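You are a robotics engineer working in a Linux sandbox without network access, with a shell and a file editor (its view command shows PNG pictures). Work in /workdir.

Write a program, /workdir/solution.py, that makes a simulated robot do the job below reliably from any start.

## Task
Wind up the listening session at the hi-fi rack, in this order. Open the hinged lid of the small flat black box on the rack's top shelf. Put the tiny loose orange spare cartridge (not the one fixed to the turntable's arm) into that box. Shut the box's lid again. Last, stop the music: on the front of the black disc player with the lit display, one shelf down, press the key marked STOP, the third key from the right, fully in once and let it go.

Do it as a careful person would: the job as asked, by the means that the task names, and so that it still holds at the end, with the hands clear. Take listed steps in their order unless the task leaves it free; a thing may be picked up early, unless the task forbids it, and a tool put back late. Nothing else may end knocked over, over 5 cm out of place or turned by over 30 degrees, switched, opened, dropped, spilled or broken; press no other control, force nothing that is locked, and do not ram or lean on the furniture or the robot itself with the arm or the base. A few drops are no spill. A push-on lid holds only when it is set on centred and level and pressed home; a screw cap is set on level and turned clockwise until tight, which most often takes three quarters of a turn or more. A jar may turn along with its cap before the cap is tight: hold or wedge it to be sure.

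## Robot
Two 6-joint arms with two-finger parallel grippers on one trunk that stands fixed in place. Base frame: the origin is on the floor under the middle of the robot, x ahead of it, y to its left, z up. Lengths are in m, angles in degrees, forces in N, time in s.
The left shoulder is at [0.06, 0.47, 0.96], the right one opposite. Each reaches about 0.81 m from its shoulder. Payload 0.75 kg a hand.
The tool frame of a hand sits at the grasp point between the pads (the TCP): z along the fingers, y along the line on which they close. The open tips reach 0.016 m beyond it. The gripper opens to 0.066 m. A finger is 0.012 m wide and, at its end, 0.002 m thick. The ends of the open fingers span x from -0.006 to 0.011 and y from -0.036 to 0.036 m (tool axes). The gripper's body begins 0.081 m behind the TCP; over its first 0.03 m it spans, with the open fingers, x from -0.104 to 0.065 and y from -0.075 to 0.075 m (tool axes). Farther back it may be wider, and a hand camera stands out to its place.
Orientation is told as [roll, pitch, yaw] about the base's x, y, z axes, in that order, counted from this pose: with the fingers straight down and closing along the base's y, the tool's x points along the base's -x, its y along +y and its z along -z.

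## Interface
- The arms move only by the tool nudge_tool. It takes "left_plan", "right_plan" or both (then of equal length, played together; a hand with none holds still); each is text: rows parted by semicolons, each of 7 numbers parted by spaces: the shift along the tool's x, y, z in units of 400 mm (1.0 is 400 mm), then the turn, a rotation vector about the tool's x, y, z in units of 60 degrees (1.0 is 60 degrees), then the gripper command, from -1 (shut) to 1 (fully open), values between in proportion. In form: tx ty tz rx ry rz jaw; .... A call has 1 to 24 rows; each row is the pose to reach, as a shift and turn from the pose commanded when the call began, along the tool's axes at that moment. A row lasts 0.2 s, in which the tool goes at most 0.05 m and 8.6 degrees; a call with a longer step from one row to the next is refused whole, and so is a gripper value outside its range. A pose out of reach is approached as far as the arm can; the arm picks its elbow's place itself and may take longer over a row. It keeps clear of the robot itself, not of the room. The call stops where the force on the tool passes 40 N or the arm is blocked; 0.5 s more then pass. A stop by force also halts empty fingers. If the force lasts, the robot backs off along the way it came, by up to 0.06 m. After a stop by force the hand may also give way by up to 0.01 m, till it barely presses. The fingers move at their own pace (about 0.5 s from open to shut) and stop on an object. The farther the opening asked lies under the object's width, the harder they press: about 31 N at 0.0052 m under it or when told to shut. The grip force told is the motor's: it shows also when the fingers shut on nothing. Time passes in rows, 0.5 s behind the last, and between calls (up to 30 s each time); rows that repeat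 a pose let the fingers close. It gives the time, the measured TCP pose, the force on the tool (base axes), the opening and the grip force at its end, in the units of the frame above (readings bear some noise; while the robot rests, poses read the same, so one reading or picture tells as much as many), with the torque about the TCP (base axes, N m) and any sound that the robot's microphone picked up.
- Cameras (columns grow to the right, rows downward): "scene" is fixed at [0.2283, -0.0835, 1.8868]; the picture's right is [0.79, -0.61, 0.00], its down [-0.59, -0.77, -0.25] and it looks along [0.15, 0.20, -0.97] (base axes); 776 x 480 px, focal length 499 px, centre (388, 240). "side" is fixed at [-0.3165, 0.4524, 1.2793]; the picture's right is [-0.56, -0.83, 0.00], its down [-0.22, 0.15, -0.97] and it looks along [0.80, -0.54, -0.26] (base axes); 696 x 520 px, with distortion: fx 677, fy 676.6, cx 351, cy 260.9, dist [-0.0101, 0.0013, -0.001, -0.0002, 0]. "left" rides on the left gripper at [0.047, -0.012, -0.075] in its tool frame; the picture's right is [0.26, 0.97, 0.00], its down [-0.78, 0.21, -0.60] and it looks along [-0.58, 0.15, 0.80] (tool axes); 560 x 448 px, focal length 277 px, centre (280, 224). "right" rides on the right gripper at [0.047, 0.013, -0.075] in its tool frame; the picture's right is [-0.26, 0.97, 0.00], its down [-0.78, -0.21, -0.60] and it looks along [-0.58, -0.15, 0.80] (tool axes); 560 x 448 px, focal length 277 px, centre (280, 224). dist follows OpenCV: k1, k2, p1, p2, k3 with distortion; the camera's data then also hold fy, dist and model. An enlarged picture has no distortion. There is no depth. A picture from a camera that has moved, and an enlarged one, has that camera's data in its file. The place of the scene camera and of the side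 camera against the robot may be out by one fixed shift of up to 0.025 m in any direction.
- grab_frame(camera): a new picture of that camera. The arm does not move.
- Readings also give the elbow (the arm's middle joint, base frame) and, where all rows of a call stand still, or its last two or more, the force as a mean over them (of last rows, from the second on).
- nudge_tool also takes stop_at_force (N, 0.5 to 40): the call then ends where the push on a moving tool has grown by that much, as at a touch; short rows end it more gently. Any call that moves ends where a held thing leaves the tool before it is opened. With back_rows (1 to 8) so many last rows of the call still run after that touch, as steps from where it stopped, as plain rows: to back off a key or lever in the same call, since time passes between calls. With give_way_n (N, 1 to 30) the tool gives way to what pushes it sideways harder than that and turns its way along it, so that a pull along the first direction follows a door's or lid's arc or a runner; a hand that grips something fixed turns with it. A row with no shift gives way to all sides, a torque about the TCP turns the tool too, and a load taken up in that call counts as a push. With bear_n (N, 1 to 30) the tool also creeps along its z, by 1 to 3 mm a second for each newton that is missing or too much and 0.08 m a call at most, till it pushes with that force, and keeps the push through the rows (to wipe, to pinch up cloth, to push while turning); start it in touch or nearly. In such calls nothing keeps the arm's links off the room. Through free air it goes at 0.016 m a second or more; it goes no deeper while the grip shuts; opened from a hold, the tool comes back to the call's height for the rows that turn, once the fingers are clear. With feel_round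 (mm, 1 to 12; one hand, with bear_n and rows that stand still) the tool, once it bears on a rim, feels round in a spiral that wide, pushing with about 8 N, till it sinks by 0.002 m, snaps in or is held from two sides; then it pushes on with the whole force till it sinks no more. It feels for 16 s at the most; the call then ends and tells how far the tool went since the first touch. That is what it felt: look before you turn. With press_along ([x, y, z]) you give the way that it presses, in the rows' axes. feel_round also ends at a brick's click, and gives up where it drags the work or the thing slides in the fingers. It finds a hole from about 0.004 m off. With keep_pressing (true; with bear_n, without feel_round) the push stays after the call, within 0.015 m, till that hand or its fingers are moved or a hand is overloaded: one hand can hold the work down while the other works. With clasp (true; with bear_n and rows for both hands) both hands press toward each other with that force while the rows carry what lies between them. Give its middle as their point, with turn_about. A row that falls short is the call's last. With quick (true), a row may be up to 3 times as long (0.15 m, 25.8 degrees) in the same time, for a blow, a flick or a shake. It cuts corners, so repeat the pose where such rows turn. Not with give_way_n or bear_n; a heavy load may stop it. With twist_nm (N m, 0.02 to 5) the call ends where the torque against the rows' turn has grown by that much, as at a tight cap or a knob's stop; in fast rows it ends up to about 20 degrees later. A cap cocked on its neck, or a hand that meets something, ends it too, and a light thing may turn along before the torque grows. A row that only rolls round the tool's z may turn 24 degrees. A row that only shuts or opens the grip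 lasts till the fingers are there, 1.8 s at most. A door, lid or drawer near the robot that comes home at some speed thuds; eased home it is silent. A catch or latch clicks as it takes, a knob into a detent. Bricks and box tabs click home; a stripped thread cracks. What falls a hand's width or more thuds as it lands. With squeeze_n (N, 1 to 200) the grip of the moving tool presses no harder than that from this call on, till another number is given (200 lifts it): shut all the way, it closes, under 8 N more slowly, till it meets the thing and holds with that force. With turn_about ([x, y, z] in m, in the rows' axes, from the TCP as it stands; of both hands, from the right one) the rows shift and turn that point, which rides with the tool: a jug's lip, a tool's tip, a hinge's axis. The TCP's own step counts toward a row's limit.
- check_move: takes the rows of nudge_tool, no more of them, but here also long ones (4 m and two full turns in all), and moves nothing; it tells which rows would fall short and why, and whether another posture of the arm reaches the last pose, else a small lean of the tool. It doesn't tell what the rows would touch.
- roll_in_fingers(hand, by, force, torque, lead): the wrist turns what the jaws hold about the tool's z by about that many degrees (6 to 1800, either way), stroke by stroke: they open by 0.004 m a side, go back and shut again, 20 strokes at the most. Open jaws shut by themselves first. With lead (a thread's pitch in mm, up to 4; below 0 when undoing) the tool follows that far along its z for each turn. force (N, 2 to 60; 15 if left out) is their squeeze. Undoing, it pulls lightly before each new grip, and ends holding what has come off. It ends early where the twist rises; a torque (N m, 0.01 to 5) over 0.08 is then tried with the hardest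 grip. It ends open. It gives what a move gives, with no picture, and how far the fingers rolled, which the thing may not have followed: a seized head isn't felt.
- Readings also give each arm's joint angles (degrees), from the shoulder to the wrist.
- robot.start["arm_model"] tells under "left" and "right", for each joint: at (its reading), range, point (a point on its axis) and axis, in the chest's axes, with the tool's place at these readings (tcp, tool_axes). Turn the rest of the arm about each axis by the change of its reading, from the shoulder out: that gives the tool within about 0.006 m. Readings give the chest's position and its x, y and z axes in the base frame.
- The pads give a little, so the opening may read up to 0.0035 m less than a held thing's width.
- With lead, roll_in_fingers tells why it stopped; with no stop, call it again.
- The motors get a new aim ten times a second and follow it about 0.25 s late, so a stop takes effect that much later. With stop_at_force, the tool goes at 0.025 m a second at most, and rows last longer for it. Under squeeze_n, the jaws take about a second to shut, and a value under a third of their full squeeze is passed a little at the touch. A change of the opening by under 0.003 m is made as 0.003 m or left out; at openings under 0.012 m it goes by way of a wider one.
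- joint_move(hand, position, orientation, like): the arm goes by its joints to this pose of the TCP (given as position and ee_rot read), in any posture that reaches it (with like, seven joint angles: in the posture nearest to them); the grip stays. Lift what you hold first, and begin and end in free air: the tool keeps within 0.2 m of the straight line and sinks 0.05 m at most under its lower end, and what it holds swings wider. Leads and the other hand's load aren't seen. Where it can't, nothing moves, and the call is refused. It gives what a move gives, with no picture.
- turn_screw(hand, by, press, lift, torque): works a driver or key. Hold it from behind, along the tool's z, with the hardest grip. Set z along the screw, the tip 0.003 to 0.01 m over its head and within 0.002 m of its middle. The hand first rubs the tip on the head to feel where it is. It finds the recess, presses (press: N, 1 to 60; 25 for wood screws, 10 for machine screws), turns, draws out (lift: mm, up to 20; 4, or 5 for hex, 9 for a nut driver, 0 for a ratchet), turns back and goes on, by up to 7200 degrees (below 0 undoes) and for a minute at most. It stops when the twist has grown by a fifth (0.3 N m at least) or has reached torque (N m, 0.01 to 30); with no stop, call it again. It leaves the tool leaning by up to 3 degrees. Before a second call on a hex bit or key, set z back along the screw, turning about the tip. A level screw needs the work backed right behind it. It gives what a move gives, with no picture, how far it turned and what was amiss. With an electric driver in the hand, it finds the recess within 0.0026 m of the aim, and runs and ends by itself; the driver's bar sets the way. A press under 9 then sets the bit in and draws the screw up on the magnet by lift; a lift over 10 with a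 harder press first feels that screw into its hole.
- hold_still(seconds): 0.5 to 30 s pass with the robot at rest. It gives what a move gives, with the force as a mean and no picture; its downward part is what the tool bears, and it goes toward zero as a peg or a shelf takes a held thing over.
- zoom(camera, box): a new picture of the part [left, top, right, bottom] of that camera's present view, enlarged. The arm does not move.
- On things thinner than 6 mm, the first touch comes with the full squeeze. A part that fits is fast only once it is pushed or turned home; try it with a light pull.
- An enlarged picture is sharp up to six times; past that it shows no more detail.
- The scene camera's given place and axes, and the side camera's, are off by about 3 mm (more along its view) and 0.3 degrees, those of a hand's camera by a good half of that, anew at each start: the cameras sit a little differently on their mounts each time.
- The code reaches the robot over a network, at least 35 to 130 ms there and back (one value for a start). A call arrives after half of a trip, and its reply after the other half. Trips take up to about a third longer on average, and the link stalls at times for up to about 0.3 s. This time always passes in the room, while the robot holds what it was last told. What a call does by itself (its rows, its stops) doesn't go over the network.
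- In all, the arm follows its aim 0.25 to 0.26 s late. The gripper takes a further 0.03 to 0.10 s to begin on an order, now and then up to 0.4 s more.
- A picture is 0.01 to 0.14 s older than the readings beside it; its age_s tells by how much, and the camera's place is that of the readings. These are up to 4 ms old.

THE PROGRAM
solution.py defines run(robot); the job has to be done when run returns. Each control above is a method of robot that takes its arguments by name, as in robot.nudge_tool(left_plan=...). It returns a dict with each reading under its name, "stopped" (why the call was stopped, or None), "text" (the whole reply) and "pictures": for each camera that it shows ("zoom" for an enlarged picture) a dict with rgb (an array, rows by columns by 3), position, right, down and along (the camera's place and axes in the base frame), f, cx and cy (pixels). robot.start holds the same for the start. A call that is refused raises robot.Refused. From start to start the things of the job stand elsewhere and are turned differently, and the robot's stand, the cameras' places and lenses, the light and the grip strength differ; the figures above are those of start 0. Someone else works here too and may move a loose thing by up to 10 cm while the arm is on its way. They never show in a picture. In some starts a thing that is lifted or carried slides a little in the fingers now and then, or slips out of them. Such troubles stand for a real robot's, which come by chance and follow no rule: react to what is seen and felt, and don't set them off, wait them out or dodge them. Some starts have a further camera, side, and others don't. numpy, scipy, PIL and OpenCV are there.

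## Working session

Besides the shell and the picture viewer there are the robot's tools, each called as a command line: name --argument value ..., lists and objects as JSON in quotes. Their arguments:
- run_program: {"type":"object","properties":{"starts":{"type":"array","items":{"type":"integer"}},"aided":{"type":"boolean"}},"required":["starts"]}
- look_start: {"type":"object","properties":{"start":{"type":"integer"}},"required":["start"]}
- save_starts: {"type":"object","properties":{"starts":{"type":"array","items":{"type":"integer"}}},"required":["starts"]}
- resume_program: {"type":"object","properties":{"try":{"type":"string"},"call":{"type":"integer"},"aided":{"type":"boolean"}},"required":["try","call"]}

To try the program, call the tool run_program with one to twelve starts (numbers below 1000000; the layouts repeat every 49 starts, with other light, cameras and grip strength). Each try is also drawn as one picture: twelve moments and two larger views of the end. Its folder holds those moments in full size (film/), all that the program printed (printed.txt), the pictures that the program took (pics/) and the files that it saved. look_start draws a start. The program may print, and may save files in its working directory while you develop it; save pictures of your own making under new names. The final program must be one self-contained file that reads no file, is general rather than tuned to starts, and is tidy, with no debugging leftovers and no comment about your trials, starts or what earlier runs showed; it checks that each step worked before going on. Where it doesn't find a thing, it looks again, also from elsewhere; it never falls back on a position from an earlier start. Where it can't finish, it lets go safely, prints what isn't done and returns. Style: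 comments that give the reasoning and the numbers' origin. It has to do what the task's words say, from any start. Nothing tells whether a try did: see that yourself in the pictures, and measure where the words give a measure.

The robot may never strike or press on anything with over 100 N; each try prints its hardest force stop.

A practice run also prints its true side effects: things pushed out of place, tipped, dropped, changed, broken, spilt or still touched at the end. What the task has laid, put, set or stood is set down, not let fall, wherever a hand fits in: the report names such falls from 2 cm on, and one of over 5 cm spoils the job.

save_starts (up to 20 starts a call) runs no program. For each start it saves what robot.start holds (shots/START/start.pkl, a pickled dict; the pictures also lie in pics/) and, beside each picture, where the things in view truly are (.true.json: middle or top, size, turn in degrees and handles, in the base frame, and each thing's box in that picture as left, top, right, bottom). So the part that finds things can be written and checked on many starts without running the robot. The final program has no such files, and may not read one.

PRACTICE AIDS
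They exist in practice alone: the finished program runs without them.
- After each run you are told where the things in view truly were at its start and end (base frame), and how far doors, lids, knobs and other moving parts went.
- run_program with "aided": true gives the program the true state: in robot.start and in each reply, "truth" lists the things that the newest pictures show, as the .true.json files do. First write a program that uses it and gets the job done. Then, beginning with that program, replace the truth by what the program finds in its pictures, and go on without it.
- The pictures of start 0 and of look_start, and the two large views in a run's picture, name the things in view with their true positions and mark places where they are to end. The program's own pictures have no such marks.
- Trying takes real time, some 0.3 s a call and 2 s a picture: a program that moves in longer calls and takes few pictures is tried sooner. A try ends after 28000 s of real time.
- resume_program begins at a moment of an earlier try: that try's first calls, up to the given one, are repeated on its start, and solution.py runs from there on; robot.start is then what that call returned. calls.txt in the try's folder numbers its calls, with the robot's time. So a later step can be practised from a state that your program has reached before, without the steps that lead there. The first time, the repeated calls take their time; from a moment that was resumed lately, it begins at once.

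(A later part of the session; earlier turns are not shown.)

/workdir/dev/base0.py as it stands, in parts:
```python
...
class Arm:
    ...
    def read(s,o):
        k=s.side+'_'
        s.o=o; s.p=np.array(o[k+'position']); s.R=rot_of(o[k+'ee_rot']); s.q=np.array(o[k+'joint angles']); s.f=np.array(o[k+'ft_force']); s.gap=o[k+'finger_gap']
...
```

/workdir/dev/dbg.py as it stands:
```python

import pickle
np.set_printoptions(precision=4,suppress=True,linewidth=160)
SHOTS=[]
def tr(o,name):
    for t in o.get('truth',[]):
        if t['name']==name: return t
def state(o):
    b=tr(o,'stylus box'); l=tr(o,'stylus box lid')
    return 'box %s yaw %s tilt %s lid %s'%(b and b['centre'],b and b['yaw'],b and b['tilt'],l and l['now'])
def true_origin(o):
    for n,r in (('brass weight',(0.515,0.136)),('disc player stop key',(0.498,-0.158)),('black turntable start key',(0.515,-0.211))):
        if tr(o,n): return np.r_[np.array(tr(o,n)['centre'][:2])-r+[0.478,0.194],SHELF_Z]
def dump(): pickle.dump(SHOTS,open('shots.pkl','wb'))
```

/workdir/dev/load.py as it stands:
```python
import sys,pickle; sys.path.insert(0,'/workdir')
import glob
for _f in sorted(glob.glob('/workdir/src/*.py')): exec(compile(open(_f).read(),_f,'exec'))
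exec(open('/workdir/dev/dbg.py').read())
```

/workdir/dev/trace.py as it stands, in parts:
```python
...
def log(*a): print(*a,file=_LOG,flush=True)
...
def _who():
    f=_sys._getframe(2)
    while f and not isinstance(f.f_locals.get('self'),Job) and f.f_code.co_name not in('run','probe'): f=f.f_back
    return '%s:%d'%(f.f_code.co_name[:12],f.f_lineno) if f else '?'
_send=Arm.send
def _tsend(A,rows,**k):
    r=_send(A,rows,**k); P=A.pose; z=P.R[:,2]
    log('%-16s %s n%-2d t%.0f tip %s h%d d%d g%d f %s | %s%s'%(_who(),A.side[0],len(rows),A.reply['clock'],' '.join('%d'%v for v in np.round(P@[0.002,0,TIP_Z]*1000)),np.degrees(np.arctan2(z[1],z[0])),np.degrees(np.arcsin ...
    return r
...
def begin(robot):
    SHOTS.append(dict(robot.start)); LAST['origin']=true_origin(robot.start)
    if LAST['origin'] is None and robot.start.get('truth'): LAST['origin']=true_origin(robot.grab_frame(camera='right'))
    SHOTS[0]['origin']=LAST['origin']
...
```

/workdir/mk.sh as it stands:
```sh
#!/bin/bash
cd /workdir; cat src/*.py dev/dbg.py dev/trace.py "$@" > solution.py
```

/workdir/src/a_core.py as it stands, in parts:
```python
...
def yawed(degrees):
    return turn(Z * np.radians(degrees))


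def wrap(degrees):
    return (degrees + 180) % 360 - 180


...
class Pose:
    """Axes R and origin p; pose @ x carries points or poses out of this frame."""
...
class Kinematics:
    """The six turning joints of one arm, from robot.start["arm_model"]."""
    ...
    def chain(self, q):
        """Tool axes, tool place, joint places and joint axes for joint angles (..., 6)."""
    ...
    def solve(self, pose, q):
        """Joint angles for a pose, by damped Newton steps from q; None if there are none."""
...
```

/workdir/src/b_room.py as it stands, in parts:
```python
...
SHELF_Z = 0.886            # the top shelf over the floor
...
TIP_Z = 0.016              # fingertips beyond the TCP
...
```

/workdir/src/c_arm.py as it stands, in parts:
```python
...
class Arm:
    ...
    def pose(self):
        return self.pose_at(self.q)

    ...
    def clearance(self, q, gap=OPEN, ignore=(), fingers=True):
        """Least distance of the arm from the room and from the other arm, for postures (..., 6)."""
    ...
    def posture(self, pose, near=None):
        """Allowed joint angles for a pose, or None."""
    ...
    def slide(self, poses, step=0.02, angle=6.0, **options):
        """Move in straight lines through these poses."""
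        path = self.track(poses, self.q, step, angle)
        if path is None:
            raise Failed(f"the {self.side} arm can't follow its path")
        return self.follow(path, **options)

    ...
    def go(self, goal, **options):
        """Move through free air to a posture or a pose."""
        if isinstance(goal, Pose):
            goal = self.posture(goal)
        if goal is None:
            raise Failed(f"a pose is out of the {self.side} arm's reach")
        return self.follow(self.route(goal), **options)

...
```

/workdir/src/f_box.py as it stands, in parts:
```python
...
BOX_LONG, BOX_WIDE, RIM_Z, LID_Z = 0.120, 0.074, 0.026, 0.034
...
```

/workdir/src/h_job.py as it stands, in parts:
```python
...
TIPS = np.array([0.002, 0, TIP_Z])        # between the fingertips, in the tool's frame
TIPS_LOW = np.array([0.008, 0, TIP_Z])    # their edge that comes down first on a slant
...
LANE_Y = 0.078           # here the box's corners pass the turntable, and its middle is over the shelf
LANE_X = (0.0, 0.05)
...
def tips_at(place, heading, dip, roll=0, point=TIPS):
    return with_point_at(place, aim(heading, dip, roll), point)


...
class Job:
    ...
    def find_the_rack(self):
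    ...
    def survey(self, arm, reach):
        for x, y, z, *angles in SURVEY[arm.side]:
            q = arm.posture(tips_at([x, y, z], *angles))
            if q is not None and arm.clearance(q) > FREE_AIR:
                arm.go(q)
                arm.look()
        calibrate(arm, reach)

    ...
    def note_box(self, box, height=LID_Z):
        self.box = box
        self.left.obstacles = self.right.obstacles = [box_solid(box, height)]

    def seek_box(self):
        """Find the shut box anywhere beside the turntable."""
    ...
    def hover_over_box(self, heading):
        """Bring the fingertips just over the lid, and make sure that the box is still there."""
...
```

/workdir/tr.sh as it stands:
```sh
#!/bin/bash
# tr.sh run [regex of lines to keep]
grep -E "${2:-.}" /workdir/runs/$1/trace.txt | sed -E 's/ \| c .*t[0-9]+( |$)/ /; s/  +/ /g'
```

```bash
cd /workdir; python3 - <<'EOF'
s=open('dev/trace.py').read()
s=s.replace('''    r=_send(A,rows,**k); P=A.pose; z=P.R[:,2]
''','''    j0=A.joints; c0=A.commanded; r=_send(A,rows,**k); P=A.pose; z=P.R[:,2]
    aims=[]; q=j0
    for row in [c0]+rows:
        q2=A.kin.solve(row,q); q=q if q2 is None else q2; aims.append(q)
    MOVES.append((A.side,_who(),j0,np.array(aims),A.joints,r))
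''').replace("LAST={}","LAST={}; MOVES=[]")
s+='''def dump(): pickle.dump(SHOTS,open('shots.pkl','wb')); pickle.dump(MOVES,open('moves.pkl','wb'))
def tbox(A):
    b=tr(A.reply,'stylus box'); return Pose(yawed(b['yaw']+90),np.r_[b['centre'][:2],SHELF_Z]-LAST['origin'])
'''
open('dev/trace.py','w').write(s)
EOF
cat > dev/p3.py <<'EOF'

def probe(robot):
    J=Job(robot); L=J.left; J.find_the_rack(); J.survey(L,0.04)
    J.seek_box(); J.hover_over_box(-45)
    for dip,depth,per in ((30,.012,3),(40,.012,3),(50,.012,3),(35,.006,3),(35,.02,3),(35,.012,4)):
        for angle in (-45,45):
            box=tbox(L); h=-60-angle/2; J.note_box(box)
            P=lambda p,a,z: tips_at(np.r_[p[:2],LID_Z+z],h+a,dip,0,TIPS_LOW)
            L.slide([P(box.p,0,.025)],jaw=0.06); L.slide([P(box.p,0,.006),P(box.p,0,-depth)],step=.008)
            first=int(box.p[0]<0.025); fix=0; p=box.p
            for i in range(per):
                fix+=p[1]-(L.pose@TIPS_LOW)[1]
                p=np.array([LANE_X[(first+i)%2],LANE_Y,0]); L.slide([P(p+fix*Y,angle*(i+1)/per,-depth)],step=.008,angle=4)
            L.slide([P(L.pose@TIPS_LOW,angle,.025)])
            b=tbox(L); log('RES',dip,depth,per,angle,'->',round(wrap(b.yaw-box.yaw)),(b.p*1000).round(),'fix',round(fix*1000))
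def run(robot):
    begin(robot)
    try: probe(robot)
    finally: dump()
EOF
./mk.sh dev/p3.py; timeout 550 python3 dev/fake.py 8 2 5| tr '\n' ';'
```

```text
    [('probe', 791), ('slide', 298)] the left arm can't follow its path;8 [0. 0.] rows 129 0.4s;    [('probe', 791), ('slide', 298)] the left arm can't follow its path;2 [-0.1 -0.1] rows 153 0.5s;    [('probe', 791), ('slide', 298)] the left arm can't follow its path;5 [-0.15  0.05] rows 380 1.3s;
```

run_program --starts '[8,2,5]' --aided true

```text
start 8: the program crashed; ended at 39 s after 23 calls; force stops 0; side effects: none; picture: runs/021_start8/film.png
truly, at the start (base frame, m): stylus box lid middle [0.479, 0.245, 0.916], turned to -0.0 degrees (shut 0.0, open 105.0); spare cartridge middle [0.453, -0.16, 0.893], turned -21.0 degrees; stylus box middle [0.48, 0.245, 0.899], turned -90.0 degrees; disc player stop key middle [0.498, -0.158, 0.701], slid to -0.0 (shut 0.0, open 0.002); brass weight middle [0.515, 0.136, 0.986], turned -90.0 degrees; black turntable speed key middle [0.515, -0.171, 0.98], slid to -0.0 (shut 0.0, open 0.002); black turntable start key middle [0.515, -0.211, 0.98], slid to -0.0 (shut 0.0, open 0.002); turntable lid middle [0.671, -0.046, 1.028], turned to -0.0 degrees (shut 0.0, open 75.0); record middle [0.69, 0.004, 0.995], turned -90.0 degrees; black turntable platter middle [0.69, 0.004, 0.981], turned to -0.0 degrees (shut 0.0, open 360.0); black turntable middle [0.677, -0.046, 0.952], turned -90.0 degrees
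truly, at the end (base frame, m): stylus box lid middle [0.479, 0.245, 0.916], turned to -0.0 degrees (shut 0.0, open 105.0); spare cartridge middle [0.453, -0.16, 0.893], turned -21.0 degrees; stylus box middle [0.48, 0.245, 0.899], turned -90.0 degrees; disc player stop key middle [0.498, -0.158, 0.701], slid to -0.0 (shut 0.0, open 0.002); brass weight middle [0.515, 0.136, 0.986], turned -90.0 degrees; disc tray middle [0.591, 0.075, 0.726], slid to 0.0 (shut 0.0, open 0.15); black turntable platter middle [0.69, 0.004, 0.981], turned to -0.0 degrees (shut 0.0, open 360.0); record middle [0.69, 0.004, 0.995], turned -90.0 degrees; black turntable middle [0.677, -0.046, 0.952], turned -90.0 degrees; turntable lid middle [0.671, -0.046, 1.028], turned to -0.0 degrees (shut 0.0, open 75.0); disc player open key middle [0.498, -0.03, 0.701], slid to -0.0 (shut 0.0, open 0.002); disc player play key middle [0.498, -0.08, 0.701], slid to -0.0 (shut 0.0, open 0.002); black turntable speed key middle [0.515, -0.171, 0.98], slid to -0.0 (shut 0.0, open 0.002); black turntable start key middle [0.515, -0.211, 0.98], slid to -0.0 (shut 0.0, open 0.002)
truly, parts that move: stylus box lid turns from 0 (shut) to 105 (open) degrees: -0 at the start, -0 to -0 on the way, -0 at the end; disc player stop key slides from 0 (shut) to 2 (open) mm: -0 at the start, -0 to -0 on the way, -0 at the end; black turntable speed key slides from 0 (shut) to 2 (open) mm: -0 at the start, -0 to -0 on the way, -0 at the end; black turntable start key slides from 0 (shut) to 2 (open) mm: -0 at the start, -0 to -0 on the way, -0 at the end; turntable lid turns from 0 (shut) to 75 (open) degrees: -0 at the start, -0 to -0 on the way, -0 at the end; black turntable platter turns from 0 (shut) to 360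 (open) degrees: -0 at the start, -0 to -0 on the way, -0 at the end; disc tray slides from 0 (shut) to 150 (open) mm: 0 at the start, 0 to 0 on the way, 0 at the end; disc player open key slides from 0 (shut) to 2 (open) mm: -0 at the start, -0 to -0 on the way, -0 at the end
Traceback (most recent call last):
  File "solution.py", line 800, in run
    try: probe(robot)
         ~~~~~^^^^^^^
  File "solution.py", line 791, in probe
    L.slide([P(box.p,0,.025)],jaw=0.06); L.slide([P(box.p,0,.006),P(box.p,0,-depth)],step=.008)
    ~~~~~~~^^^^^^^^^^^^^^^^^^^^^^^^^^^^
  File "solution.py", line 298, in slide
    raise Failed(f"the {self.side} arm can't follow its path")
<run_path>.Failed: the left arm can't follow its path

start 2: the program crashed; ended at 52 s after 29 calls; force stops 0; side effects: none; picture: runs/021_start2/film.png
truly, at the start (base frame, m): stylus box lid middle [0.392, 0.167, 0.916], turned to -0.0 degrees (shut 0.0, open 105.0); spare cartridge middle [0.357, -0.18, 0.893], turned -90.0 degrees; stylus box middle [0.391, 0.167, 0.899], turned 85.0 degrees; disc player stop key middle [0.398, -0.258, 0.701], slid to -0.0 (shut 0.0, open 0.002); brass weight middle [0.415, 0.036, 0.986], turned -90.0 degrees; black turntable speed key middle [0.415, -0.271, 0.98], slid to -0.0 (shut 0.0, open 0.002); black turntable start key middle [0.415, -0.311, 0.98], slid to -0.0 (shut 0.0, open 0.002); turntable lid middle [0.571, -0.146, 1.028], turned to -0.0 degrees (shut 0.0, open 75.0); record middle [0.59, -0.096, 0.995], turned -90.0 degrees; black turntable platter middle [0.59, -0.096, 0.981], turned to -0.0 degrees (shut 0.0, open 360.0); black turntable middle [0.577, -0.146, 0.952], turned -90.0 degrees
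truly, at the end (base frame, m): stylus box lid middle [0.446, 0.152, 0.916], turned to -0.0 degrees (shut 0.0, open 105.0); spare cartridge middle [0.357, -0.18, 0.893], turned -90.0 degrees; stylus box middle [0.445, 0.152, 0.899], turned 85.0 degrees; disc player stop key middle [0.398, -0.258, 0.701], slid to -0.0 (shut 0.0, open 0.002); brass weight middle [0.415, 0.036, 0.986], turned -90.0 degrees; black turntable platter middle [0.59, -0.096, 0.981], turned to -0.0 degrees (shut 0.0, open 360.0); record middle [0.59, -0.096, 0.995], turned -90.0 degrees; disc tray middle [0.491, -0.025, 0.726], slid to 0.0 (shut 0.0, open 0.15); black turntable start key middle [0.415, -0.311, 0.98], slid to -0.0 (shut 0.0, open 0.002); black turntable speed key middle [0.415, -0.271, 0.98], slid to -0.0 (shut 0.0, open 0.002); black turntable middle [0.577, -0.146, 0.952], turned -90.0 degrees; turntable lid middle [0.571, -0.146, 1.028], turned to -0.0 degrees (shut 0.0, open 75.0); disc player open key middle [0.398, -0.13, 0.701], slid to -0.0 (shut 0.0, open 0.002); disc player middle [0.575, -0.15, 0.698], turned -90.0 degrees
truly, parts that move: stylus box lid turns from 0 (shut) to 105 (open) degrees: -0 at the start, -0 to -0 on the way, -0 at the end; disc player stop key slides from 0 (shut) to 2 (open) mm: -0 at the start, -0 to -0 on the way, -0 at the end; black turntable speed key slides from 0 (shut) to 2 (open) mm: -0 at the start, -0 to -0 on the way, -0 at the end; black turntable start key slides from 0 (shut) to 2 (open) mm: -0 at the start, -0 to -0 on the way, -0 at the end; turntable lid turns from 0 (shut) to 75 (open) degrees: -0 at the start, -0 to -0 on the way, -0 at the end; black turntable platter turns from 0 (shut) to 360 (open) degrees: -0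 at the start, -0 to -0 on the way, -0 at the end; disc player play key slides from 0 (shut) to 2 (open) mm: -0 at the start, -0 to -0 on the way, -0 at the end; disc player open key slides from 0 (shut) to 2 (open) mm: -0 at the start, -0 to -0 on the way, -0 at the end
Traceback (most recent call last):
  File "solution.py", line 800, in run
    try: probe(robot)
         ~~~~~^^^^^^^
  File "solution.py", line 791, in probe
    L.slide([P(box.p,0,.025)],jaw=0.06); L.slide([P(box.p,0,.006),P(box.p,0,-depth)],step=.008)
    ~~~~~~~^^^^^^^^^^^^^^^^^^^^^^^^^^^^
  File "solution.py", line 298, in slide
    raise Failed(f"the {self.side} arm can't follow its path")
<run_path>.Failed: the left arm can't follow its path

start 5: the program ran to its end; ended at 194 s after 97 calls; force stops 0; side effects: none; picture: runs/021_start5/film.png
truly, at the start (base frame, m): stylus box lid middle [0.388, 0.315, 0.916], turned to -0.0 degrees (shut 0.0, open 105.0); spare cartridge middle [0.307, -0.03, 0.893], turned -90.0 degrees; stylus box middle [0.389, 0.315, 0.899], turned -83.0 degrees; disc player stop key middle [0.348, -0.108, 0.701], slid to -0.0 (shut 0.0, open 0.002); brass weight middle [0.365, 0.186, 0.986], turned -90.0 degrees; fir cone middle [0.401, -0.728, 0.967], turned -96.0 degrees; black turntable start key middle [0.365, -0.161, 0.98], slid to -0.0 (shut 0.0, open 0.002); black turntable speed key middle [0.365, -0.121, 0.98], slid to -0.0 (shut 0.0, open 0.002); record middle [0.54, 0.054, 0.995], turned -90.0 degrees; black turntable platter middle [0.54, 0.054, 0.981], turned to -0.0 degrees (shut 0.0, open 360.0); fir cone middle [0.349, -0.855, 0.965], turned 76.0 degrees; black turntable cue lever middle [0.582, -0.176, 0.985],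 turned to -0.0 degrees (shut 0.0, open 50.0)
truly, at the end (base frame, m): stylus box lid middle [0.427, 0.287, 0.916], turned to -0.0 degrees (shut 0.0, open 105.0); spare cartridge middle [0.307, -0.03, 0.893], turned -90.0 degrees; stylus box middle [0.428, 0.287, 0.899], turned -84.0 degrees; disc player stop key middle [0.348, -0.108, 0.701], slid to -0.0 (shut 0.0, open 0.002); brass weight middle [0.365, 0.186, 0.986], turned -90.0 degrees; black turntable platter middle [0.54, 0.054, 0.981], turned to 0.0 degrees (shut 0.0, open 360.0); record middle [0.54, 0.054, 0.995], turned -90.0 degrees; black turntable middle [0.527, 0.004, 0.952], turned -90.0 degrees; turntable lid middle [0.521, 0.004, 1.028], turned to -0.0 degrees (shut 0.0, open 75.0); fir cone middle [0.401, -0.728, 0.967], turned -96.0 degrees; black turntable start key middle [0.365, -0.161, 0.98], slid to -0.0 (shut 0.0, open 0.002); disc player open key middle [0.348, 0.02, 0.701], slid to -0.0 (shut 0.0, open 0.002); black turntable speed key middle [0.365, -0.121, 0.98], slid to -0.0 (shut 0.0, open 0.002); disc player play key middle [0.348, -0.03, 0.701], slid to -0.0 (shut 0.0, open 0.002)
truly, parts that move: stylus box lid turns from 0 (shut) to 105 (open) degrees: -0 at the start, -0 to -0 on the way, -0 at the end; disc player stop key slides from 0 (shut) to 2 (open) mm: -0 at the start, -0 to -0 on the way, -0 at the end; black turntable start key slides from 0 (shut) to 2 (open) mm: -0 at the start, -0 to -0 on the way, -0 at the end; black turntable speed key slides from 0 (shut) to 2 (open) mm: -0 at the start, -0 to -0 on the way, -0 at the end; black turntable platter turns from 0 (shut) to 360 (open) degrees: -0 at the start, -0 to -0 on the way, 0 at the end; black turntable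 cue lever turns from 0 (shut) to 50 (open) degrees: -0 at the start, -0 to -0 on the way, -0 at the end; turntable lid turns from 0 (shut) to 75 (open) degrees: -0 at the start, -0 to -0 on the way, -0 at the end; disc player open key slides from 0 (shut) to 2 (open) mm: -0 at the start, -0 to -0 on the way, -0 at the end
```

```bash
cd /workdir; for s in 8 2 5; do echo == $s; ./tr.sh 021_start$s "RES"; done; ./tr.sh 021_start5 "probe" | head -14
```

```text
== 8
== 2
== 5
RES 30 0.012 3 -45 -> 8 [87. 77. 0.] fix 3
RES 30 0.012 3 45 -> 2 [90. 78. 0.] fix 4
RES 40 0.012 3 -45 -> 6 [105. 58. 0.] fix -1
RES 40 0.012 3 45 -> -1 [105. 58. 0.] fix -1
RES 50 0.012 3 -45 -> -35 [ 2. 84. 0.] fix 3
RES 50 0.012 3 45 -> 28 [63. 68. 0.] fix 0
RES 35 0.006 3 -45 -> -6 [85. 51. 0.] fix -1
RES 35 0.006 3 45 -> -2 [95. 51. 0.] fix 0
RES 35 0.02 3 -45 -> 1 [94. 51. 0.] fix -1
RES 35 0.02 3 45 -> 0 [94. 49. 0.] fix 0
RES 35 0.012 4 -45 -> -2 [97. 43. 0.] fix -1
RES 35 0.012 4 45 -> 0 [100. 43. 0.] fix -1
probe:791 l n7 t42 tip 65 71 66 h-37 d29 g60 f 0 -1 7 | box 61 71 13 y7 t0 lid -0.0 
probe:791 l n7 t44 tip 68 66 44 h-37 d27 g60 f -1 -4 20 | box 61 71 13 y6 t0 lid -0.0 
probe:795 l n10 t46 tip 6 79 41 h-51 d27 g61 f 10 -1 3 | box 61 71 13 y7 t0 lid -0.0 
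probe:795 l n8 t48 tip 54 73 41 h-66 d28 g61 f -16 -4 16 | box 87 77 13 y15 t0 lid -0.0 
probe:795 l n8 t51 tip 9 76 40 h-80 d28 g61 f 5 -2 20 | box 87 77 13 y15 t0 lid -0.0 
probe:796 l n3 t52 tip 9 76 65 h-82 d30 g60 f 0 0 -12 | box 87 77 13 y15 t0 lid -0.0 
probe:791 l n5 t54 tip 87 74 64 h-82 d30 g60 f -13 0 0 | box 87 77 13 y15 t0 lid -0.0 
probe:791 l n7 t56 tip 93 72 42 h-80 d28 g60 f 4 0 21 | box 87 77 13 y15 t0 lid -0.0 
probe:795 l n13 t59 tip 8 77 41 h-65 d28 g61 f 11 1 8 | box 87 77 13 y15 t0 lid -0.0 
probe:795 l n7 t61 tip 56 72 41 h-52 d27 g61 f -15 1 16 | box 89 78 13 y17 t0 lid -0.0 
probe:795 l n9 t63 tip 4 80 32 h-37 d28 g60 f 15 2 -7 | box 90 78 13 y17 t0 lid -0.0 
probe:796 l n3 t64 tip 5 82 69 h-36 d29 g60 f 3 2 -7 | box 90 78 13 y17 t0 lid -0.0 
probe:791 l n6 t66 tip 92 76 65 h-37 d39 g60 f -12 2 -1 | box 90 78 13 y17 t0 lid -0.0 
probe:791 l n7 t68 tip 99 75 42 h-36 d37 g60 f 0 -3 13 | box 90 78 13 y17 t0 lid -0.0 
```

```bash
cd /workdir; cat > dev/p3.py <<'EOF'

def probe(robot):
    J=Job(robot); L=J.left; J.find_the_rack(); J.survey(L,0.04)
    J.seek_box(); J.hover_over_box(-45)
    for dip,depth,per,mid in ((55,.008,3,-60),(62,.006,3,-60),(70,.008,3,-55),(50,.008,3,-60),(55,.016,3,-60),(55,.008,5,-60),(90,.008,3,50),(90,.016,3,50)):
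        for angle in (-45,45):
            box=tbox(L); h=mid-angle/2; J.note_box(box)
            P=lambda p,a,z: tips_at(np.r_[p[:2],LID_Z+z],h+a,dip,0,TIPS_LOW if dip<80 else TIPS)
            q=L.posture(P(box.p,0,.025))
            if q is None or L.clearance(q)<0.003: log('RES skip',dip,q is not None and L.clearance(q)); continue
            L.go(q,jaw=0.06); L.slide([P(box.p,0,.006),P(box.p,0,-depth)],step=.008)
            first=int(box.p[0]<0.025); fix=0; p=box.p
            for i in range(per):
                fix+=p[1]-(L.pose@TIPS_LOW)[1]
                p=np.array([LANE_X[(first+i)%2],LANE_Y,0]); L.slide([P(p+fix*Y,angle*(i+1)/per,-depth)],step=.008,angle=4)
            L.slide([P(L.pose@TIPS_LOW,angle,.025)])
            b=tbox(L); log('RES',dip,depth,per,angle,'->',round(wrap(b.yaw-box.yaw)),(b.p*1000).round(),'fix',round(fix*1000))
def run(robot):
    begin(robot)
    try: probe(robot)
    finally: dump()
EOF
./mk.sh dev/p3.py; for s in 8 2 5; do timeout 550 python3 dev/fake.py $s; grep skip /tmp/trace.txt; done
```

```text
8 [0. 0.] rows 640 2.9s
RES skip 90 -0.008001155861633025
RES skip 90 -0.020999969667981205
RES skip 90 -0.008001155861633025
RES skip 90 -0.020999969667981205
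2 [-0.1 -0.1] rows 737 2.7s
RES skip 90 0.00047275001698775243
RES skip 90 0.0004727497372834788
5 [-0.15  0.05] rows 617 2.5s
RES skip 70 0.001378739632501902
RES skip 90 0.0021452560237349427
RES skip 90 -0.0015285442754708334
RES skip 90 0.0021452560237349427
RES skip 90 -0.0015285442754708334
```

run_program --starts '[2,5]' --aided true

```text
start 2: the program ran to its end; ended at 234 s after 126 calls; force stops 0; side effects: stylus box was pushed out of place; picture: runs/022_start2/film.png
truly, at the start (base frame, m): stylus box lid middle [0.392, 0.167, 0.916], turned to -0.0 degrees (shut 0.0, open 105.0); spare cartridge middle [0.357, -0.18, 0.893], turned -90.0 degrees; stylus box middle [0.391, 0.167, 0.899], turned 85.0 degrees; disc player stop key middle [0.398, -0.258, 0.701], slid to -0.0 (shut 0.0, open 0.002); brass weight middle [0.415, 0.036, 0.986], turned -90.0 degrees; black turntable speed key middle [0.415, -0.271, 0.98], slid to -0.0 (shut 0.0, open 0.002); black turntable start key middle [0.415, -0.311, 0.98], slid to -0.0 (shut 0.0, open 0.002); turntable lid middle [0.571, -0.146, 1.028], turned to -0.0 degrees (shut 0.0, open 75.0); record middle [0.59, -0.096, 0.995], turned -90.0 degrees; black turntable platter middle [0.59, -0.096, 0.981], turned to -0.0 degrees (shut 0.0, open 360.0); black turntable middle [0.577, -0.146, 0.952], turned -90.0 degrees
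truly, at the end (base frame, m): stylus box lid middle [0.383, 0.18, 0.916], turned to -0.0 degrees (shut 0.0, open 105.0); spare cartridge middle [0.357, -0.18, 0.893], turned -90.0 degrees; stylus box middle [0.383, 0.179, 0.899], turned 135.0 degrees; disc player stop key middle [0.398, -0.258, 0.701], slid to -0.0 (shut 0.0, open 0.002); brass weight middle [0.415, 0.036, 0.986], turned -90.0 degrees; black turntable start key middle [0.415, -0.311, 0.98], slid to -0.0 (shut 0.0, open 0.002); disc tray middle [0.491, -0.025, 0.726], slid to 0.0 (shut 0.0, open 0.15); black turntable platter middle [0.59, -0.096, 0.981], turned to -0.0 degrees (shut 0.0, open 360.0); record middle [0.59, -0.096, 0.995], turned -90.0 degrees; black turntable speed key middle [0.415, -0.271, 0.98], slid to -0.0 (shut 0.0, open 0.002); black turntable middle [0.577, -0.146, 0.952], turned -90.0 degrees; turntable lid middle [0.571, -0.146, 1.028], turned to -0.0 degrees (shut 0.0, open 75.0); disc player open key middle [0.398, -0.13, 0.701], slid to -0.0 (shut 0.0, open 0.002)
truly, parts that move: stylus box lid turns from 0 (shut) to 105 (open) degrees: -0 at the start, -0 to -0 on the way, -0 at the end; disc player stop key slides from 0 (shut) to 2 (open) mm: -0 at the start, -0 to -0 on the way, -0 at the end; black turntable speed key slides from 0 (shut) to 2 (open) mm: -0 at the start, -0 to -0 on the way, -0 at the end; black turntable start key slides from 0 (shut) to 2 (open) mm: -0 at the start, -0 to -0 on the way, -0 at the end; turntable lid turns from 0 (shut) to 75 (open) degrees: -0 at the start, -0 to -0 on the way, -0 at the end; black turntable platter turns from 0 (shut) to 360 (open) degrees: -0 at the start, -0 to -0 on the way, -0 at the end; disc player play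 key slides from 0 (shut) to 2 (open) mm: -0 at the start, -0 to -0 on the way, -0 at the end; disc player open key slides from 0 (shut) to 2 (open) mm: -0 at the start, -0 to -0 on the way, -0 at the end

start 5: the program ran to its end; ended at 220 s after 118 calls; force stops 1, the hardest at 50 N; side effects: none; picture: runs/022_start5/film.png
truly, at the start (base frame, m): stylus box lid middle [0.388, 0.315, 0.916], turned to -0.0 degrees (shut 0.0, open 105.0); spare cartridge middle [0.307, -0.03, 0.893], turned -90.0 degrees; stylus box middle [0.389, 0.315, 0.899], turned -83.0 degrees; disc player stop key middle [0.348, -0.108, 0.701], slid to -0.0 (shut 0.0, open 0.002); brass weight middle [0.365, 0.186, 0.986], turned -90.0 degrees; fir cone middle [0.401, -0.728, 0.967], turned -96.0 degrees; black turntable start key middle [0.365, -0.161, 0.98], slid to -0.0 (shut 0.0, open 0.002); black turntable speed key middle [0.365, -0.121, 0.98], slid to -0.0 (shut 0.0, open 0.002); record middle [0.54, 0.054, 0.995], turned -90.0 degrees; black turntable platter middle [0.54, 0.054, 0.981], turned to -0.0 degrees (shut 0.0, open 360.0); fir cone middle [0.349, -0.855, 0.965], turned 76.0 degrees; black turntable cue lever middle [0.582, -0.176, 0.985], turned to -0.0 degrees (shut 0.0, open 50.0)
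truly, at the end (base frame, m): stylus box lid middle [0.352, 0.328, 0.916], turned to -0.0 degrees (shut 0.0, open 105.0); spare cartridge middle [0.307, -0.03, 0.893], turned -90.0 degrees; stylus box middle [0.353, 0.329, 0.899], turned -70.0 degrees; disc player stop key middle [0.348, -0.108, 0.701], slid to -0.0 (shut 0.0, open 0.002); brass weight middle [0.365, 0.186, 0.986], turned -90.0 degrees; black turntable platter middle [0.54, 0.054, 0.981], turned to -0.0 degrees (shut 0.0, open 360.0); record middle [0.54, 0.054, 0.995], turned -90.0 degrees; fir cone middle [0.401, -0.728, 0.967], turned -96.0 degrees; black turntable middle [0.527, 0.004, 0.952], turned -90.0 degrees; turntable lid middle [0.521, 0.004, 1.028], turned to -0.0 degrees (shut 0.0, open 75.0); disc player open key middle [0.348, 0.02, 0.701], slid to -0.0 (shut 0.0, open 0.002); black turntable start key middle [0.365, -0.161, 0.98], slid to -0.0 (shut 0.0, open 0.002); black turntable speed key middle [0.365, -0.121, 0.98], slid to -0.0 (shut 0.0, open 0.002); disc player play key middle [0.348, -0.03, 0.701], slid to -0.0 (shut 0.0, open 0.002)
truly, parts that move: stylus box lid turns from 0 (shut) to 105 (open) degrees: -0 at the start, -0 to -0 on the way, -0 at the end; disc player stop key slides from 0 (shut) to 2 (open) mm: -0 at the start, -0 to -0 on the way, -0 at the end; black turntable start key slides from 0 (shut) to 2 (open) mm: -0 at the start, -0 to -0 on the way, -0 at the end; black turntable speed key slides from 0 (shut) to 2 (open) mm: -0 at the start, -0 to -0 on the way, -0 at the end; black turntable platter turns from 0 (shut) to 360 (open) degrees: -0 at the start, -0 to -0 on the way, -0 at the end; black turntable cue lever turns from 0 (shut) to 50 (open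) degrees: -0 at the start, -0 to -0 on the way, -0 at the end; turntable lid turns from 0 (shut) to 75 (open) degrees: -0 at the start, -0 to -0 on the way, -0 at the end; disc player open key slides from 0 (shut) to 2 (open) mm: -0 at the start, -0 to -0 on the way, -0 at the end
```

```bash
cd /workdir; for s in 2 5; do echo == $s; ./tr.sh 022_start$s "RES"; done; ./tr.sh 022_start5 "probe" | head -14
```

```text
== 2
RES 55 0.008 3 -45 -> -14 [39. 91. 0.] fix 0
RES 55 0.008 3 45 -> 30 [ 7. 74. 0.] fix 4
RES 62 0.006 3 -45 -> -16 [39. 88. 0.] fix 1
RES 62 0.006 3 45 -> 28 [ 1. 70. 0.] fix 2
RES 70 0.008 3 -45 -> -27 [44. 82. 0.] fix 0
RES 70 0.008 3 45 -> 28 [ 4. 74. 0.] fix 3
RES 50 0.008 3 -45 -> -16 [43. 87. 0.] fix 0
RES 50 0.008 3 45 -> 31 [ 7. 75. 0.] fix 4
RES 55 0.016 3 -45 -> -24 [46. 85. 0.] fix 3
RES 55 0.016 3 45 -> 32 [10. 77. 0.] fix 6
RES 55 0.008 5 -45 -> -30 [41. 86. 0.] fix 2
RES 55 0.008 5 45 -> 31 [ 0. 72. 0.] fix 3
RES 90 0.008 3 -45 -> -42 [47. 81. 0.] fix 4
RES 90 0.008 3 45 -> 39 [ 2. 83. 0.] fix 8
RES 90 0.016 3 -45 -> -42 [49. 80. 0.] fix 6
RES 90 0.016 3 45 -> 42 [ 5. 85. 0.] fix 10
== 5
RES 55 0.008 3 -45 -> -30 [12. 77. 0.] fix 3
RES 55 0.008 3 45 -> 26 [61. 69. 0.] fix 2
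RES 62 0.006 3 -45 -> -29 [12. 76. 0.] fix 2
RES 62 0.006 3 45 -> 27 [59. 70. 0.] fix 1
RES skip 70 0.0003788765101552516
RES 70 0.008 3 45 -> 29 [11. 72. 0.] fix 3
RES 50 0.008 3 -45 -> -25 [48. 86. 0.] fix 1
RES 50 0.008 3 45 -> 23 [16. 73. 0.] fix 3
RES 55 0.016 3 -45 -> -23 [51. 88. 0.] fix 3
RES 55 0.016 3 45 -> 28 [14. 74. 0.] fix 6
RES 55 0.008 5 -45 -> -35 [49. 81. 0.] fix 1
RES 55 0.008 5 45 -> 27 [19. 72. 0.] fix 3
RES 90 0.008 3 -45 -> -39 [52. 83. 0.] fix 6
RES 90 0.008 3 45 -> 39 [ 5. 83. 0.] fix 8
RES 90 0.016 3 -45 -> -32 [50. 86. 0.] fix 7
RES 90 0.016 3 45 -> 27 [25. 85. 0.] fix 7
probe:793 l n4 t41 tip 65 68 66 h-37 d54 g60 f 14 -3 0 | box 61 71 13 y7 t0 lid -0.0 
probe:793 l n6 t43 tip 68 67 40 h-36 d53 g60 f -2 3 17 | box 64 70 13 y7 t0 lid -0.0 
probe:797 l n10 t46 tip 8 74 41 h-50 d53 g60 f 12 -6 4 | box 19 74 13 y-3 t0 lid -0.0 
probe:797 l n7 t48 tip 54 71 40 h-66 d53 g61 f -15 0 10 | box 63 73 13 y-10 t0 lid -0.0 
probe:797 l n8 t50 tip 6 74 41 h-79 d53 g60 f 15 -3 7 | box 15 76 13 y-22 t0 lid -0.0 
probe:798 l n3 t51 tip 6 75 64 h-81 d55 g60 f 2 0 -10 | box 12 77 13 y-23 t0 lid -0.0 
probe:793 l n2 t52 tip 11 72 64 h-82 d55 g60 f -12 2 -1 | box 12 77 13 y-23 t0 lid -0.0 
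probe:793 l n6 t54 tip 16 70 40 h-80 d54 g61 f -2 4 24 | box 14 74 13 y-22 t0 lid -0.0 
probe:797 l n6 t56 tip 54 72 40 h-66 d53 g61 f -14 5 12 | box 52 72 13 y-14 t0 lid -0.0 
probe:797 l n8 t58 tip 9 76 40 h-50 d53 g60 f 14 -1 7 | box 10 71 13 y-9 t0 lid -0.0 
probe:797 l n7 t60 tip 57 74 40 h-36 d53 g61 f -14 6 10 | box 60 69 13 y3 t0 lid -0.0 
probe:798 l n3 t61 tip 57 74 66 h-37 d54 g60 f 2 -2 -11 | box 61 69 13 y3 t0 lid -0.0 
probe:793 l n4 t63 tip 65 67 63 h-37 d61 g60 f -11 6 -3 | box 61 69 13 y3 t0 lid -0.0 
probe:793 l n6 t64 tip 67 64 40 h-36 d60 g60 f -4 3 15 | box 63 68 13 y4 t0 lid -0.0 
```

```bash
cd /workdir; cat > dev/an14.py <<'EOF'
exec(open('/workdir/dev/load.py').read())
import sys
for r in sys.argv[1:]:
    M=pickle.load(open(f'runs/{r}/moves.pkl','rb')); S=pickle.load(open(f'runs/{r}/shots.pkl','rb'))[0]; K=Kinematics(S,'left'); rows=[]
    for side,who,j0,aims,j1,st in M:
        if side!='left' or st: continue
        R,p,places,axes=K.chain(j1)
        if p[2]<0.886+0.06: continue
        d=np.zeros(6)
        for j in range(6):
            a=aims[:,j]; k=len(a)-1
            while k>0 and abs(a[k]-a[-1])<np.radians(.05): k-=1
            s=np.sign(a[-1]-a[k]); 
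            while k>0 and np.sign(a[k]-a[k-1])!=-s: k-=1
            d[j]=np.degrees(a[-1]-a[k])
        pts=np.array([(places[1]+places[2])/2,places[2],places[3],places[4],(places[5]+p)/2]); 
        g=[np.cross(pts[[0,1,2,3,4]][(0,0,2,3,4,4)[j]:]-places[j],-Z).sum(0)@axes[j] for j in range(6)]
        rows.append((np.degrees(aims[-1]-j1),d,g,np.degrees(j1-j0)))
    E,D,G,Mv=(np.array(x) for x in zip(*rows)); print(r,len(E))
    for j in range(6):
        ok=(np.abs(D[:,j])>[.6,2.5,1.2,.7,.8,.6][j])
        A=np.c_[np.ones(ok.sum()),np.sign(D[ok,j])]; x=np.linalg.lstsq(A,E[ok,j],rcond=None)[0]; 
        B=np.c_[G[ok,j],np.sign(D[ok,j])]; y=np.linalg.lstsq(B,E[ok,j],rcond=None)[0]
        print('  q%d n%d const %.2f fric %.2f rms %.2f | grav %.2f fric %.2f rms %.2f  g range %.2f %.2f'%(j+1,ok.sum(),*x,np.std(A@x-E[ok,j]),*y,np.sqrt(np.mean((B@y-E[ok,j])**2)),G[ok,j].min(),G[ok,j].max()))
    if r==sys.argv[1]:
        print(np.c_[D[:,1],E[:,1],G[:,1],Mv[:,1],D[:,2],E[:,2],G[:,2],Mv[:,2]].round(2)[:26])
EOF
python3 dev/an14.py 022_start2 022_start5 021_start8 021_start5
```

```text
022_start2 42
  q1 n31 const 0.00 fric 0.13 rms 0.10 | grav 0.00 fric 0.13 rms 0.10  g range 0.00 0.00
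  q2 n29 const -1.08 fric 0.83 rms 0.28 | grav -0.90 fric 0.85 rms 0.14  g range 0.63 1.69
  q3 n38 const -0.28 fric 0.35 rms 0.33 | grav -0.36 fric 0.34 rms 0.33  g range 0.57 0.88
  q4 n32 const 0.02 fric 0.21 rms 0.27 | grav -3.24 fric 0.20 rms 0.22  g range -0.11 0.09
  q5 n35 const -0.15 fric 0.32 rms 0.25 | grav -2.97 fric 0.28 rms 0.24  g range -0.10 0.10
  q6 n37 const 0.01 fric 0.18 rms 0.26 | grav -4760.17 fric 0.19 rms 0.25  g range -0.00 0.00
[[ -0.    -0.94   0.27  -0.09  -0.2   -0.17   0.72   0.23]
 [ 42.08  -0.28   1.26  41.41 -39.05  -0.31   0.74 -38.91]
 [ 17.19  -1.09   1.69  18.    -9.22   0.76   0.8  -10.29]
 [-33.72  -1.73   0.99 -33.08  70.51  -0.1    0.81  71.36]
 [ -5.87  -1.49   0.87  -6.1  -19.25  -0.88   0.84 -18.47]
 [-11.87  -1.31   0.63 -12.06  28.52  -0.18   0.88  27.83]
 [ 29.24  -0.07   1.2   28.   -26.03  -0.91   0.8  -25.31]
 [ 12.64  -0.13   1.25  12.7   19.7    0.11   0.57  18.68]
 [-27.3   -1.66   0.95 -25.77 -20.44  -0.82   0.85 -19.51]
 [ 11.32  -0.18   1.13   9.85  14.91   0.26   0.8   13.84]
 [  4.8   -0.26   1.12  -0.41   3.36   0.35   0.8    3.27]
 [ -4.38  -1.81   1.36  -1.99  -3.25  -1.08   0.78  -2.67]
 [ -2.83  -1.8    1.29  -2.84   4.96  -0.22   0.78   4.1 ]
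 [ -3.02  -1.77   1.06  -2.18  -4.38  -0.64   0.8   -3.6 ]
 [  6.25  -0.09   1.17   4.57  -8.25  -0.66   0.8   -8.23]
 [ -3.93  -2.31   1.41  -1.05  -3.32  -0.76   0.79  -3.42]
 [ -2.67  -2.17   1.34  -2.8    4.77  -0.05   0.79   4.06]
 [ -2.5   -1.75   1.13  -1.76  -4.24  -0.79   0.8   -3.55]
 [  7.2   -0.08   1.26   5.53  -9.33  -0.78   0.8   -9.33]
 [ -3.75  -2.24   1.45  -0.89  -3.83  -0.7    0.8   -3.62]
 [ -1.49  -2.32   1.42  -1.41   3.09   0.19   0.8    2.19]
 [ -1.98  -2.04   1.23  -0.96  -5.02  -0.87   0.8   -3.95]
 [ 13.09  -0.1    1.04  -7.83  18.31   0.17   0.79  17.26]
 [ -4.5   -2.21   1.35  -1.79  -3.22  -0.66   0.77  -2.86]
 [ -2.    -1.89   1.29  -2.32   3.78  -0.17   0.77   3.28]
 [ -3.29  -1.73   1.01  -2.51  -4.34  -0.39   0.79  -3.71]]
022_start5 40
  q1 n30 const -0.01 fric 0.10 rms 0.13 | grav 0.00 fric 0.10 rms 0.13  g range 0.00 0.00
  q2 n30 const -0.65 fric 0.77 rms 0.23 | grav -0.92 fric 0.82 rms 0.18  g range 0.03 1.17
  q3 n35 const -0.33 fric 0.49 rms 0.16 | grav -0.43 fric 0.49 rms 0.16  g range 0.49 0.87
  q4 n26 const 0.23 fric 0.24 rms 0.41 | grav -4.98 fric 0.15 rms 0.39  g range -0.09 0.10
  q5 n33 const -0.07 fric 0.33 rms 0.23 | grav -0.99 fric 0.30 rms 0.23  g range -0.12 0.09
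  q6 n35 const -0.05 fric 0.11 rms 0.43 | grav 1507.88 fric 0.10 rms 0.43  g range -0.00 0.00
021_start8 10
  q1 n9 const 0.01 fric 0.15 rms 0.08 | grav 0.00 fric 0.15 rms 0.08  g range 0.00 0.00
  q2 n9 const -0.87 fric 0.58 rms 0.20 | grav -0.80 fric 0.76 rms 0.20  g range 0.69 1.64
  q3 n9 const -0.27 fric 0.42 rms 0.30 | grav -0.34 fric 0.43 rms 0.29  g range 0.64 0.87
  q4 n9 const 0.01 fric 0.31 rms 0.21 | grav -3.42 fric 0.19 rms 0.14  g range -0.12 0.05
  q5 n9 const -0.08 fric 0.40 rms 0.24 | grav 1.97 fric 0.51 rms 0.24  g range -0.08 0.07
  q6 n9 const -0.05 fric 0.17 rms 0.17 | grav -8439.87 fric 0.17 rms 0.17  g range 0.00 0.00
021_start5 34
  q1 n25 const 0.03 fric 0.12 rms 0.12 | grav 0.00 fric 0.11 rms 0.12  g range 0.00 0.00
  q2 n32 const -0.63 fric 0.73 rms 0.20 | grav -0.93 fric 0.89 rms 0.15  g range 0.03 1.17
  q3 n33 const -0.38 fric 0.47 rms 0.13 | grav -0.51 fric 0.49 rms 0.14  g range 0.49 0.87
  q4 n30 const 0.09 fric 0.19 rms 0.30 | grav -1.94 fric 0.17 rms 0.29  g range -0.10 0.10
  q5 n32 const -0.00 fric 0.23 rms 0.21 | grav -1.41 fric 0.21 rms 0.19  g range -0.12 0.08
  q6 n31 const 0.09 fric 0.17 rms 0.31 | grav -12029.26 fric 0.19 rms 0.31  g range -0.00 0.00
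```

```bash
cd /workdir; head -c 1500 runs/022_start5/calls.txt; ls runs/022_start5; cat > dev/an15.py <<'EOF'
exec(open('/workdir/dev/load.py').read())
import sys,re
for r in sys.argv[1:]:
    M=pickle.load(open(f'runs/{r}/moves.pkl','rb')); S=pickle.load(open(f'runs/{r}/shots.pkl','rb'))[0]; K=Kinematics(S,'left')
    F=[np.array(m.groups(),float) for m in re.finditer(r' f (-?\d+) (-?\d+) (-?\d+) \|',open(f'runs/{r}/trace.txt').read())]; rows=[]
    for (side,who,j0,aims,j1,st),f in zip(M,F):
        if side!='left' or st: continue
        R,p,places,axes=K.chain(j1); J=np.cross(axes,places[4]-places); tip=p+R[:,2]*TIP_Z
        pts=np.array([places[2],places[4],p]); g=[np.cross(pts[(0,0,1,2,2,2)[j]:]-places[j],-Z).sum(0)@axes[j] for j in range(6)]
        rows.append((aims[-1]-j1,-np.cross(axes,p-places)@f,g))
    E,T,G=(np.array(x) for x in zip(*rows)); E=np.degrees(E); print(r)
    for j in range(5):
        A=np.c_[T[:,j],G[:,j]]; x=np.linalg.lstsq(A,E[:,j],rcond=None)[0]; print('  q%d deg/Nm %.3f sag %.2f rms %.2f of %.2f'%(j+1,*x,np.std(A@x-E[:,j]),E[:,j].std()))
EOF
python3 dev/an15.py 022_start2 022_start5
```

```text
1 1.2 s joint_move
2 2.2 s joint_move
3 3.2 s nudge_tool
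4 4.2 s nudge_tool
5 4.2 s grab_frame
6 8.0 s nudge_tool
7 8.0 s grab_frame
8 10.1 s nudge_tool
9 10.1 s grab_frame
10 13.4 s nudge_tool
11 13.5 s grab_frame
12 18.1 s nudge_tool
13 18.2 s grab_frame
14 22.3 s nudge_tool
15 22.4 s grab_frame
16 26.2 s nudge_tool
17 26.3 s grab_frame
18 30.4 s nudge_tool
19 30.5 s grab_frame
20 35.4 s nudge_tool
21 35.5 s grab_frame
22 39.3 s nudge_tool
23 39.4 s grab_frame
24 41.3 s nudge_tool
25 43.1 s nudge_tool
26 45.7 s nudge_tool
27 47.7 s nudge_tool
28 49.9 s nudge_tool
29 51.1 s nudge_tool
30 52.1 s nudge_tool
31 53.9 s nudge_tool
32 55.7 s nudge_tool
33 57.9 s nudge_tool
34 59.9 s nudge_tool
35 61.2 s nudge_tool
36 62.6 s nudge_tool
37 64.3 s nudge_tool
38 67.0 s nudge_tool
39 69.0 s nudge_tool
40 71.2 s nudge_tool
41 72.3 s nudge_tool
42 73.3 s nudge_tool
43 75.1 s nudge_tool
44 76.9 s nudge_tool
45 79.1 s nudge_tool
46 81.1 s nudge_tool
47 82.3 s nudge_tool
48 85.5 s nudge_tool
49 87.3 s nudge_tool
50 89.7 s nudge_tool
51 91.7 s nudge_tool
52 94.0 s nudge_tool
53 95.2 s nudge_tool
54 97.8 s nudge_tool
55 99.6 s nudge_tool
56 101.4 s nudge_tool
57 103.6 s nudge_tool
58 105.6 s nudge_tool
59 106.8 s nudge_tool
60 107.7 s nudge_tool
61 109.5 s nudge_tool
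62 111.7 s nudge_tool
63 113.8 s nudge_tool
64 116.0 s nudge_tool
65 117.1 s nudge_tool
66 118.3 s nudge_tool
67 120.3 s nudge_tool
68 122.1 s nudge_tool
69 124.5 s nudge_tool
70 127.1 s nudge_tool
71 128.2 s nudge_tool
72 129.2 calls.txt
film
film.png
moves.pkl
pics
printed.txt
shots.pkl
solution.py
trace.txt
022_start2
  q1 deg/Nm 0.184 sag 0.00 rms 0.20 of 0.29
  q2 deg/Nm 0.237 sag -0.92 rms 0.74 of 1.15
  q3 deg/Nm 0.100 sag -0.41 rms 0.28 of 0.50
  q4 deg/Nm 0.175 sag 0.83 rms 0.39 of 0.40
  q5 deg/Nm -0.017 sag -0.41 rms 0.40 of 0.40
022_start5
  q1 deg/Nm 0.127 sag 0.00 rms 0.19 of 0.24
  q2 deg/Nm 0.239 sag -0.65 rms 0.75 of 1.15
  q3 deg/Nm 0.126 sag -0.42 rms 0.21 of 0.66
  q4 deg/Nm 0.386 sag 1.91 rms 0.57 of 0.64
  q5 deg/Nm 0.040 sag -1.30 rms 0.45 of 0.45
```

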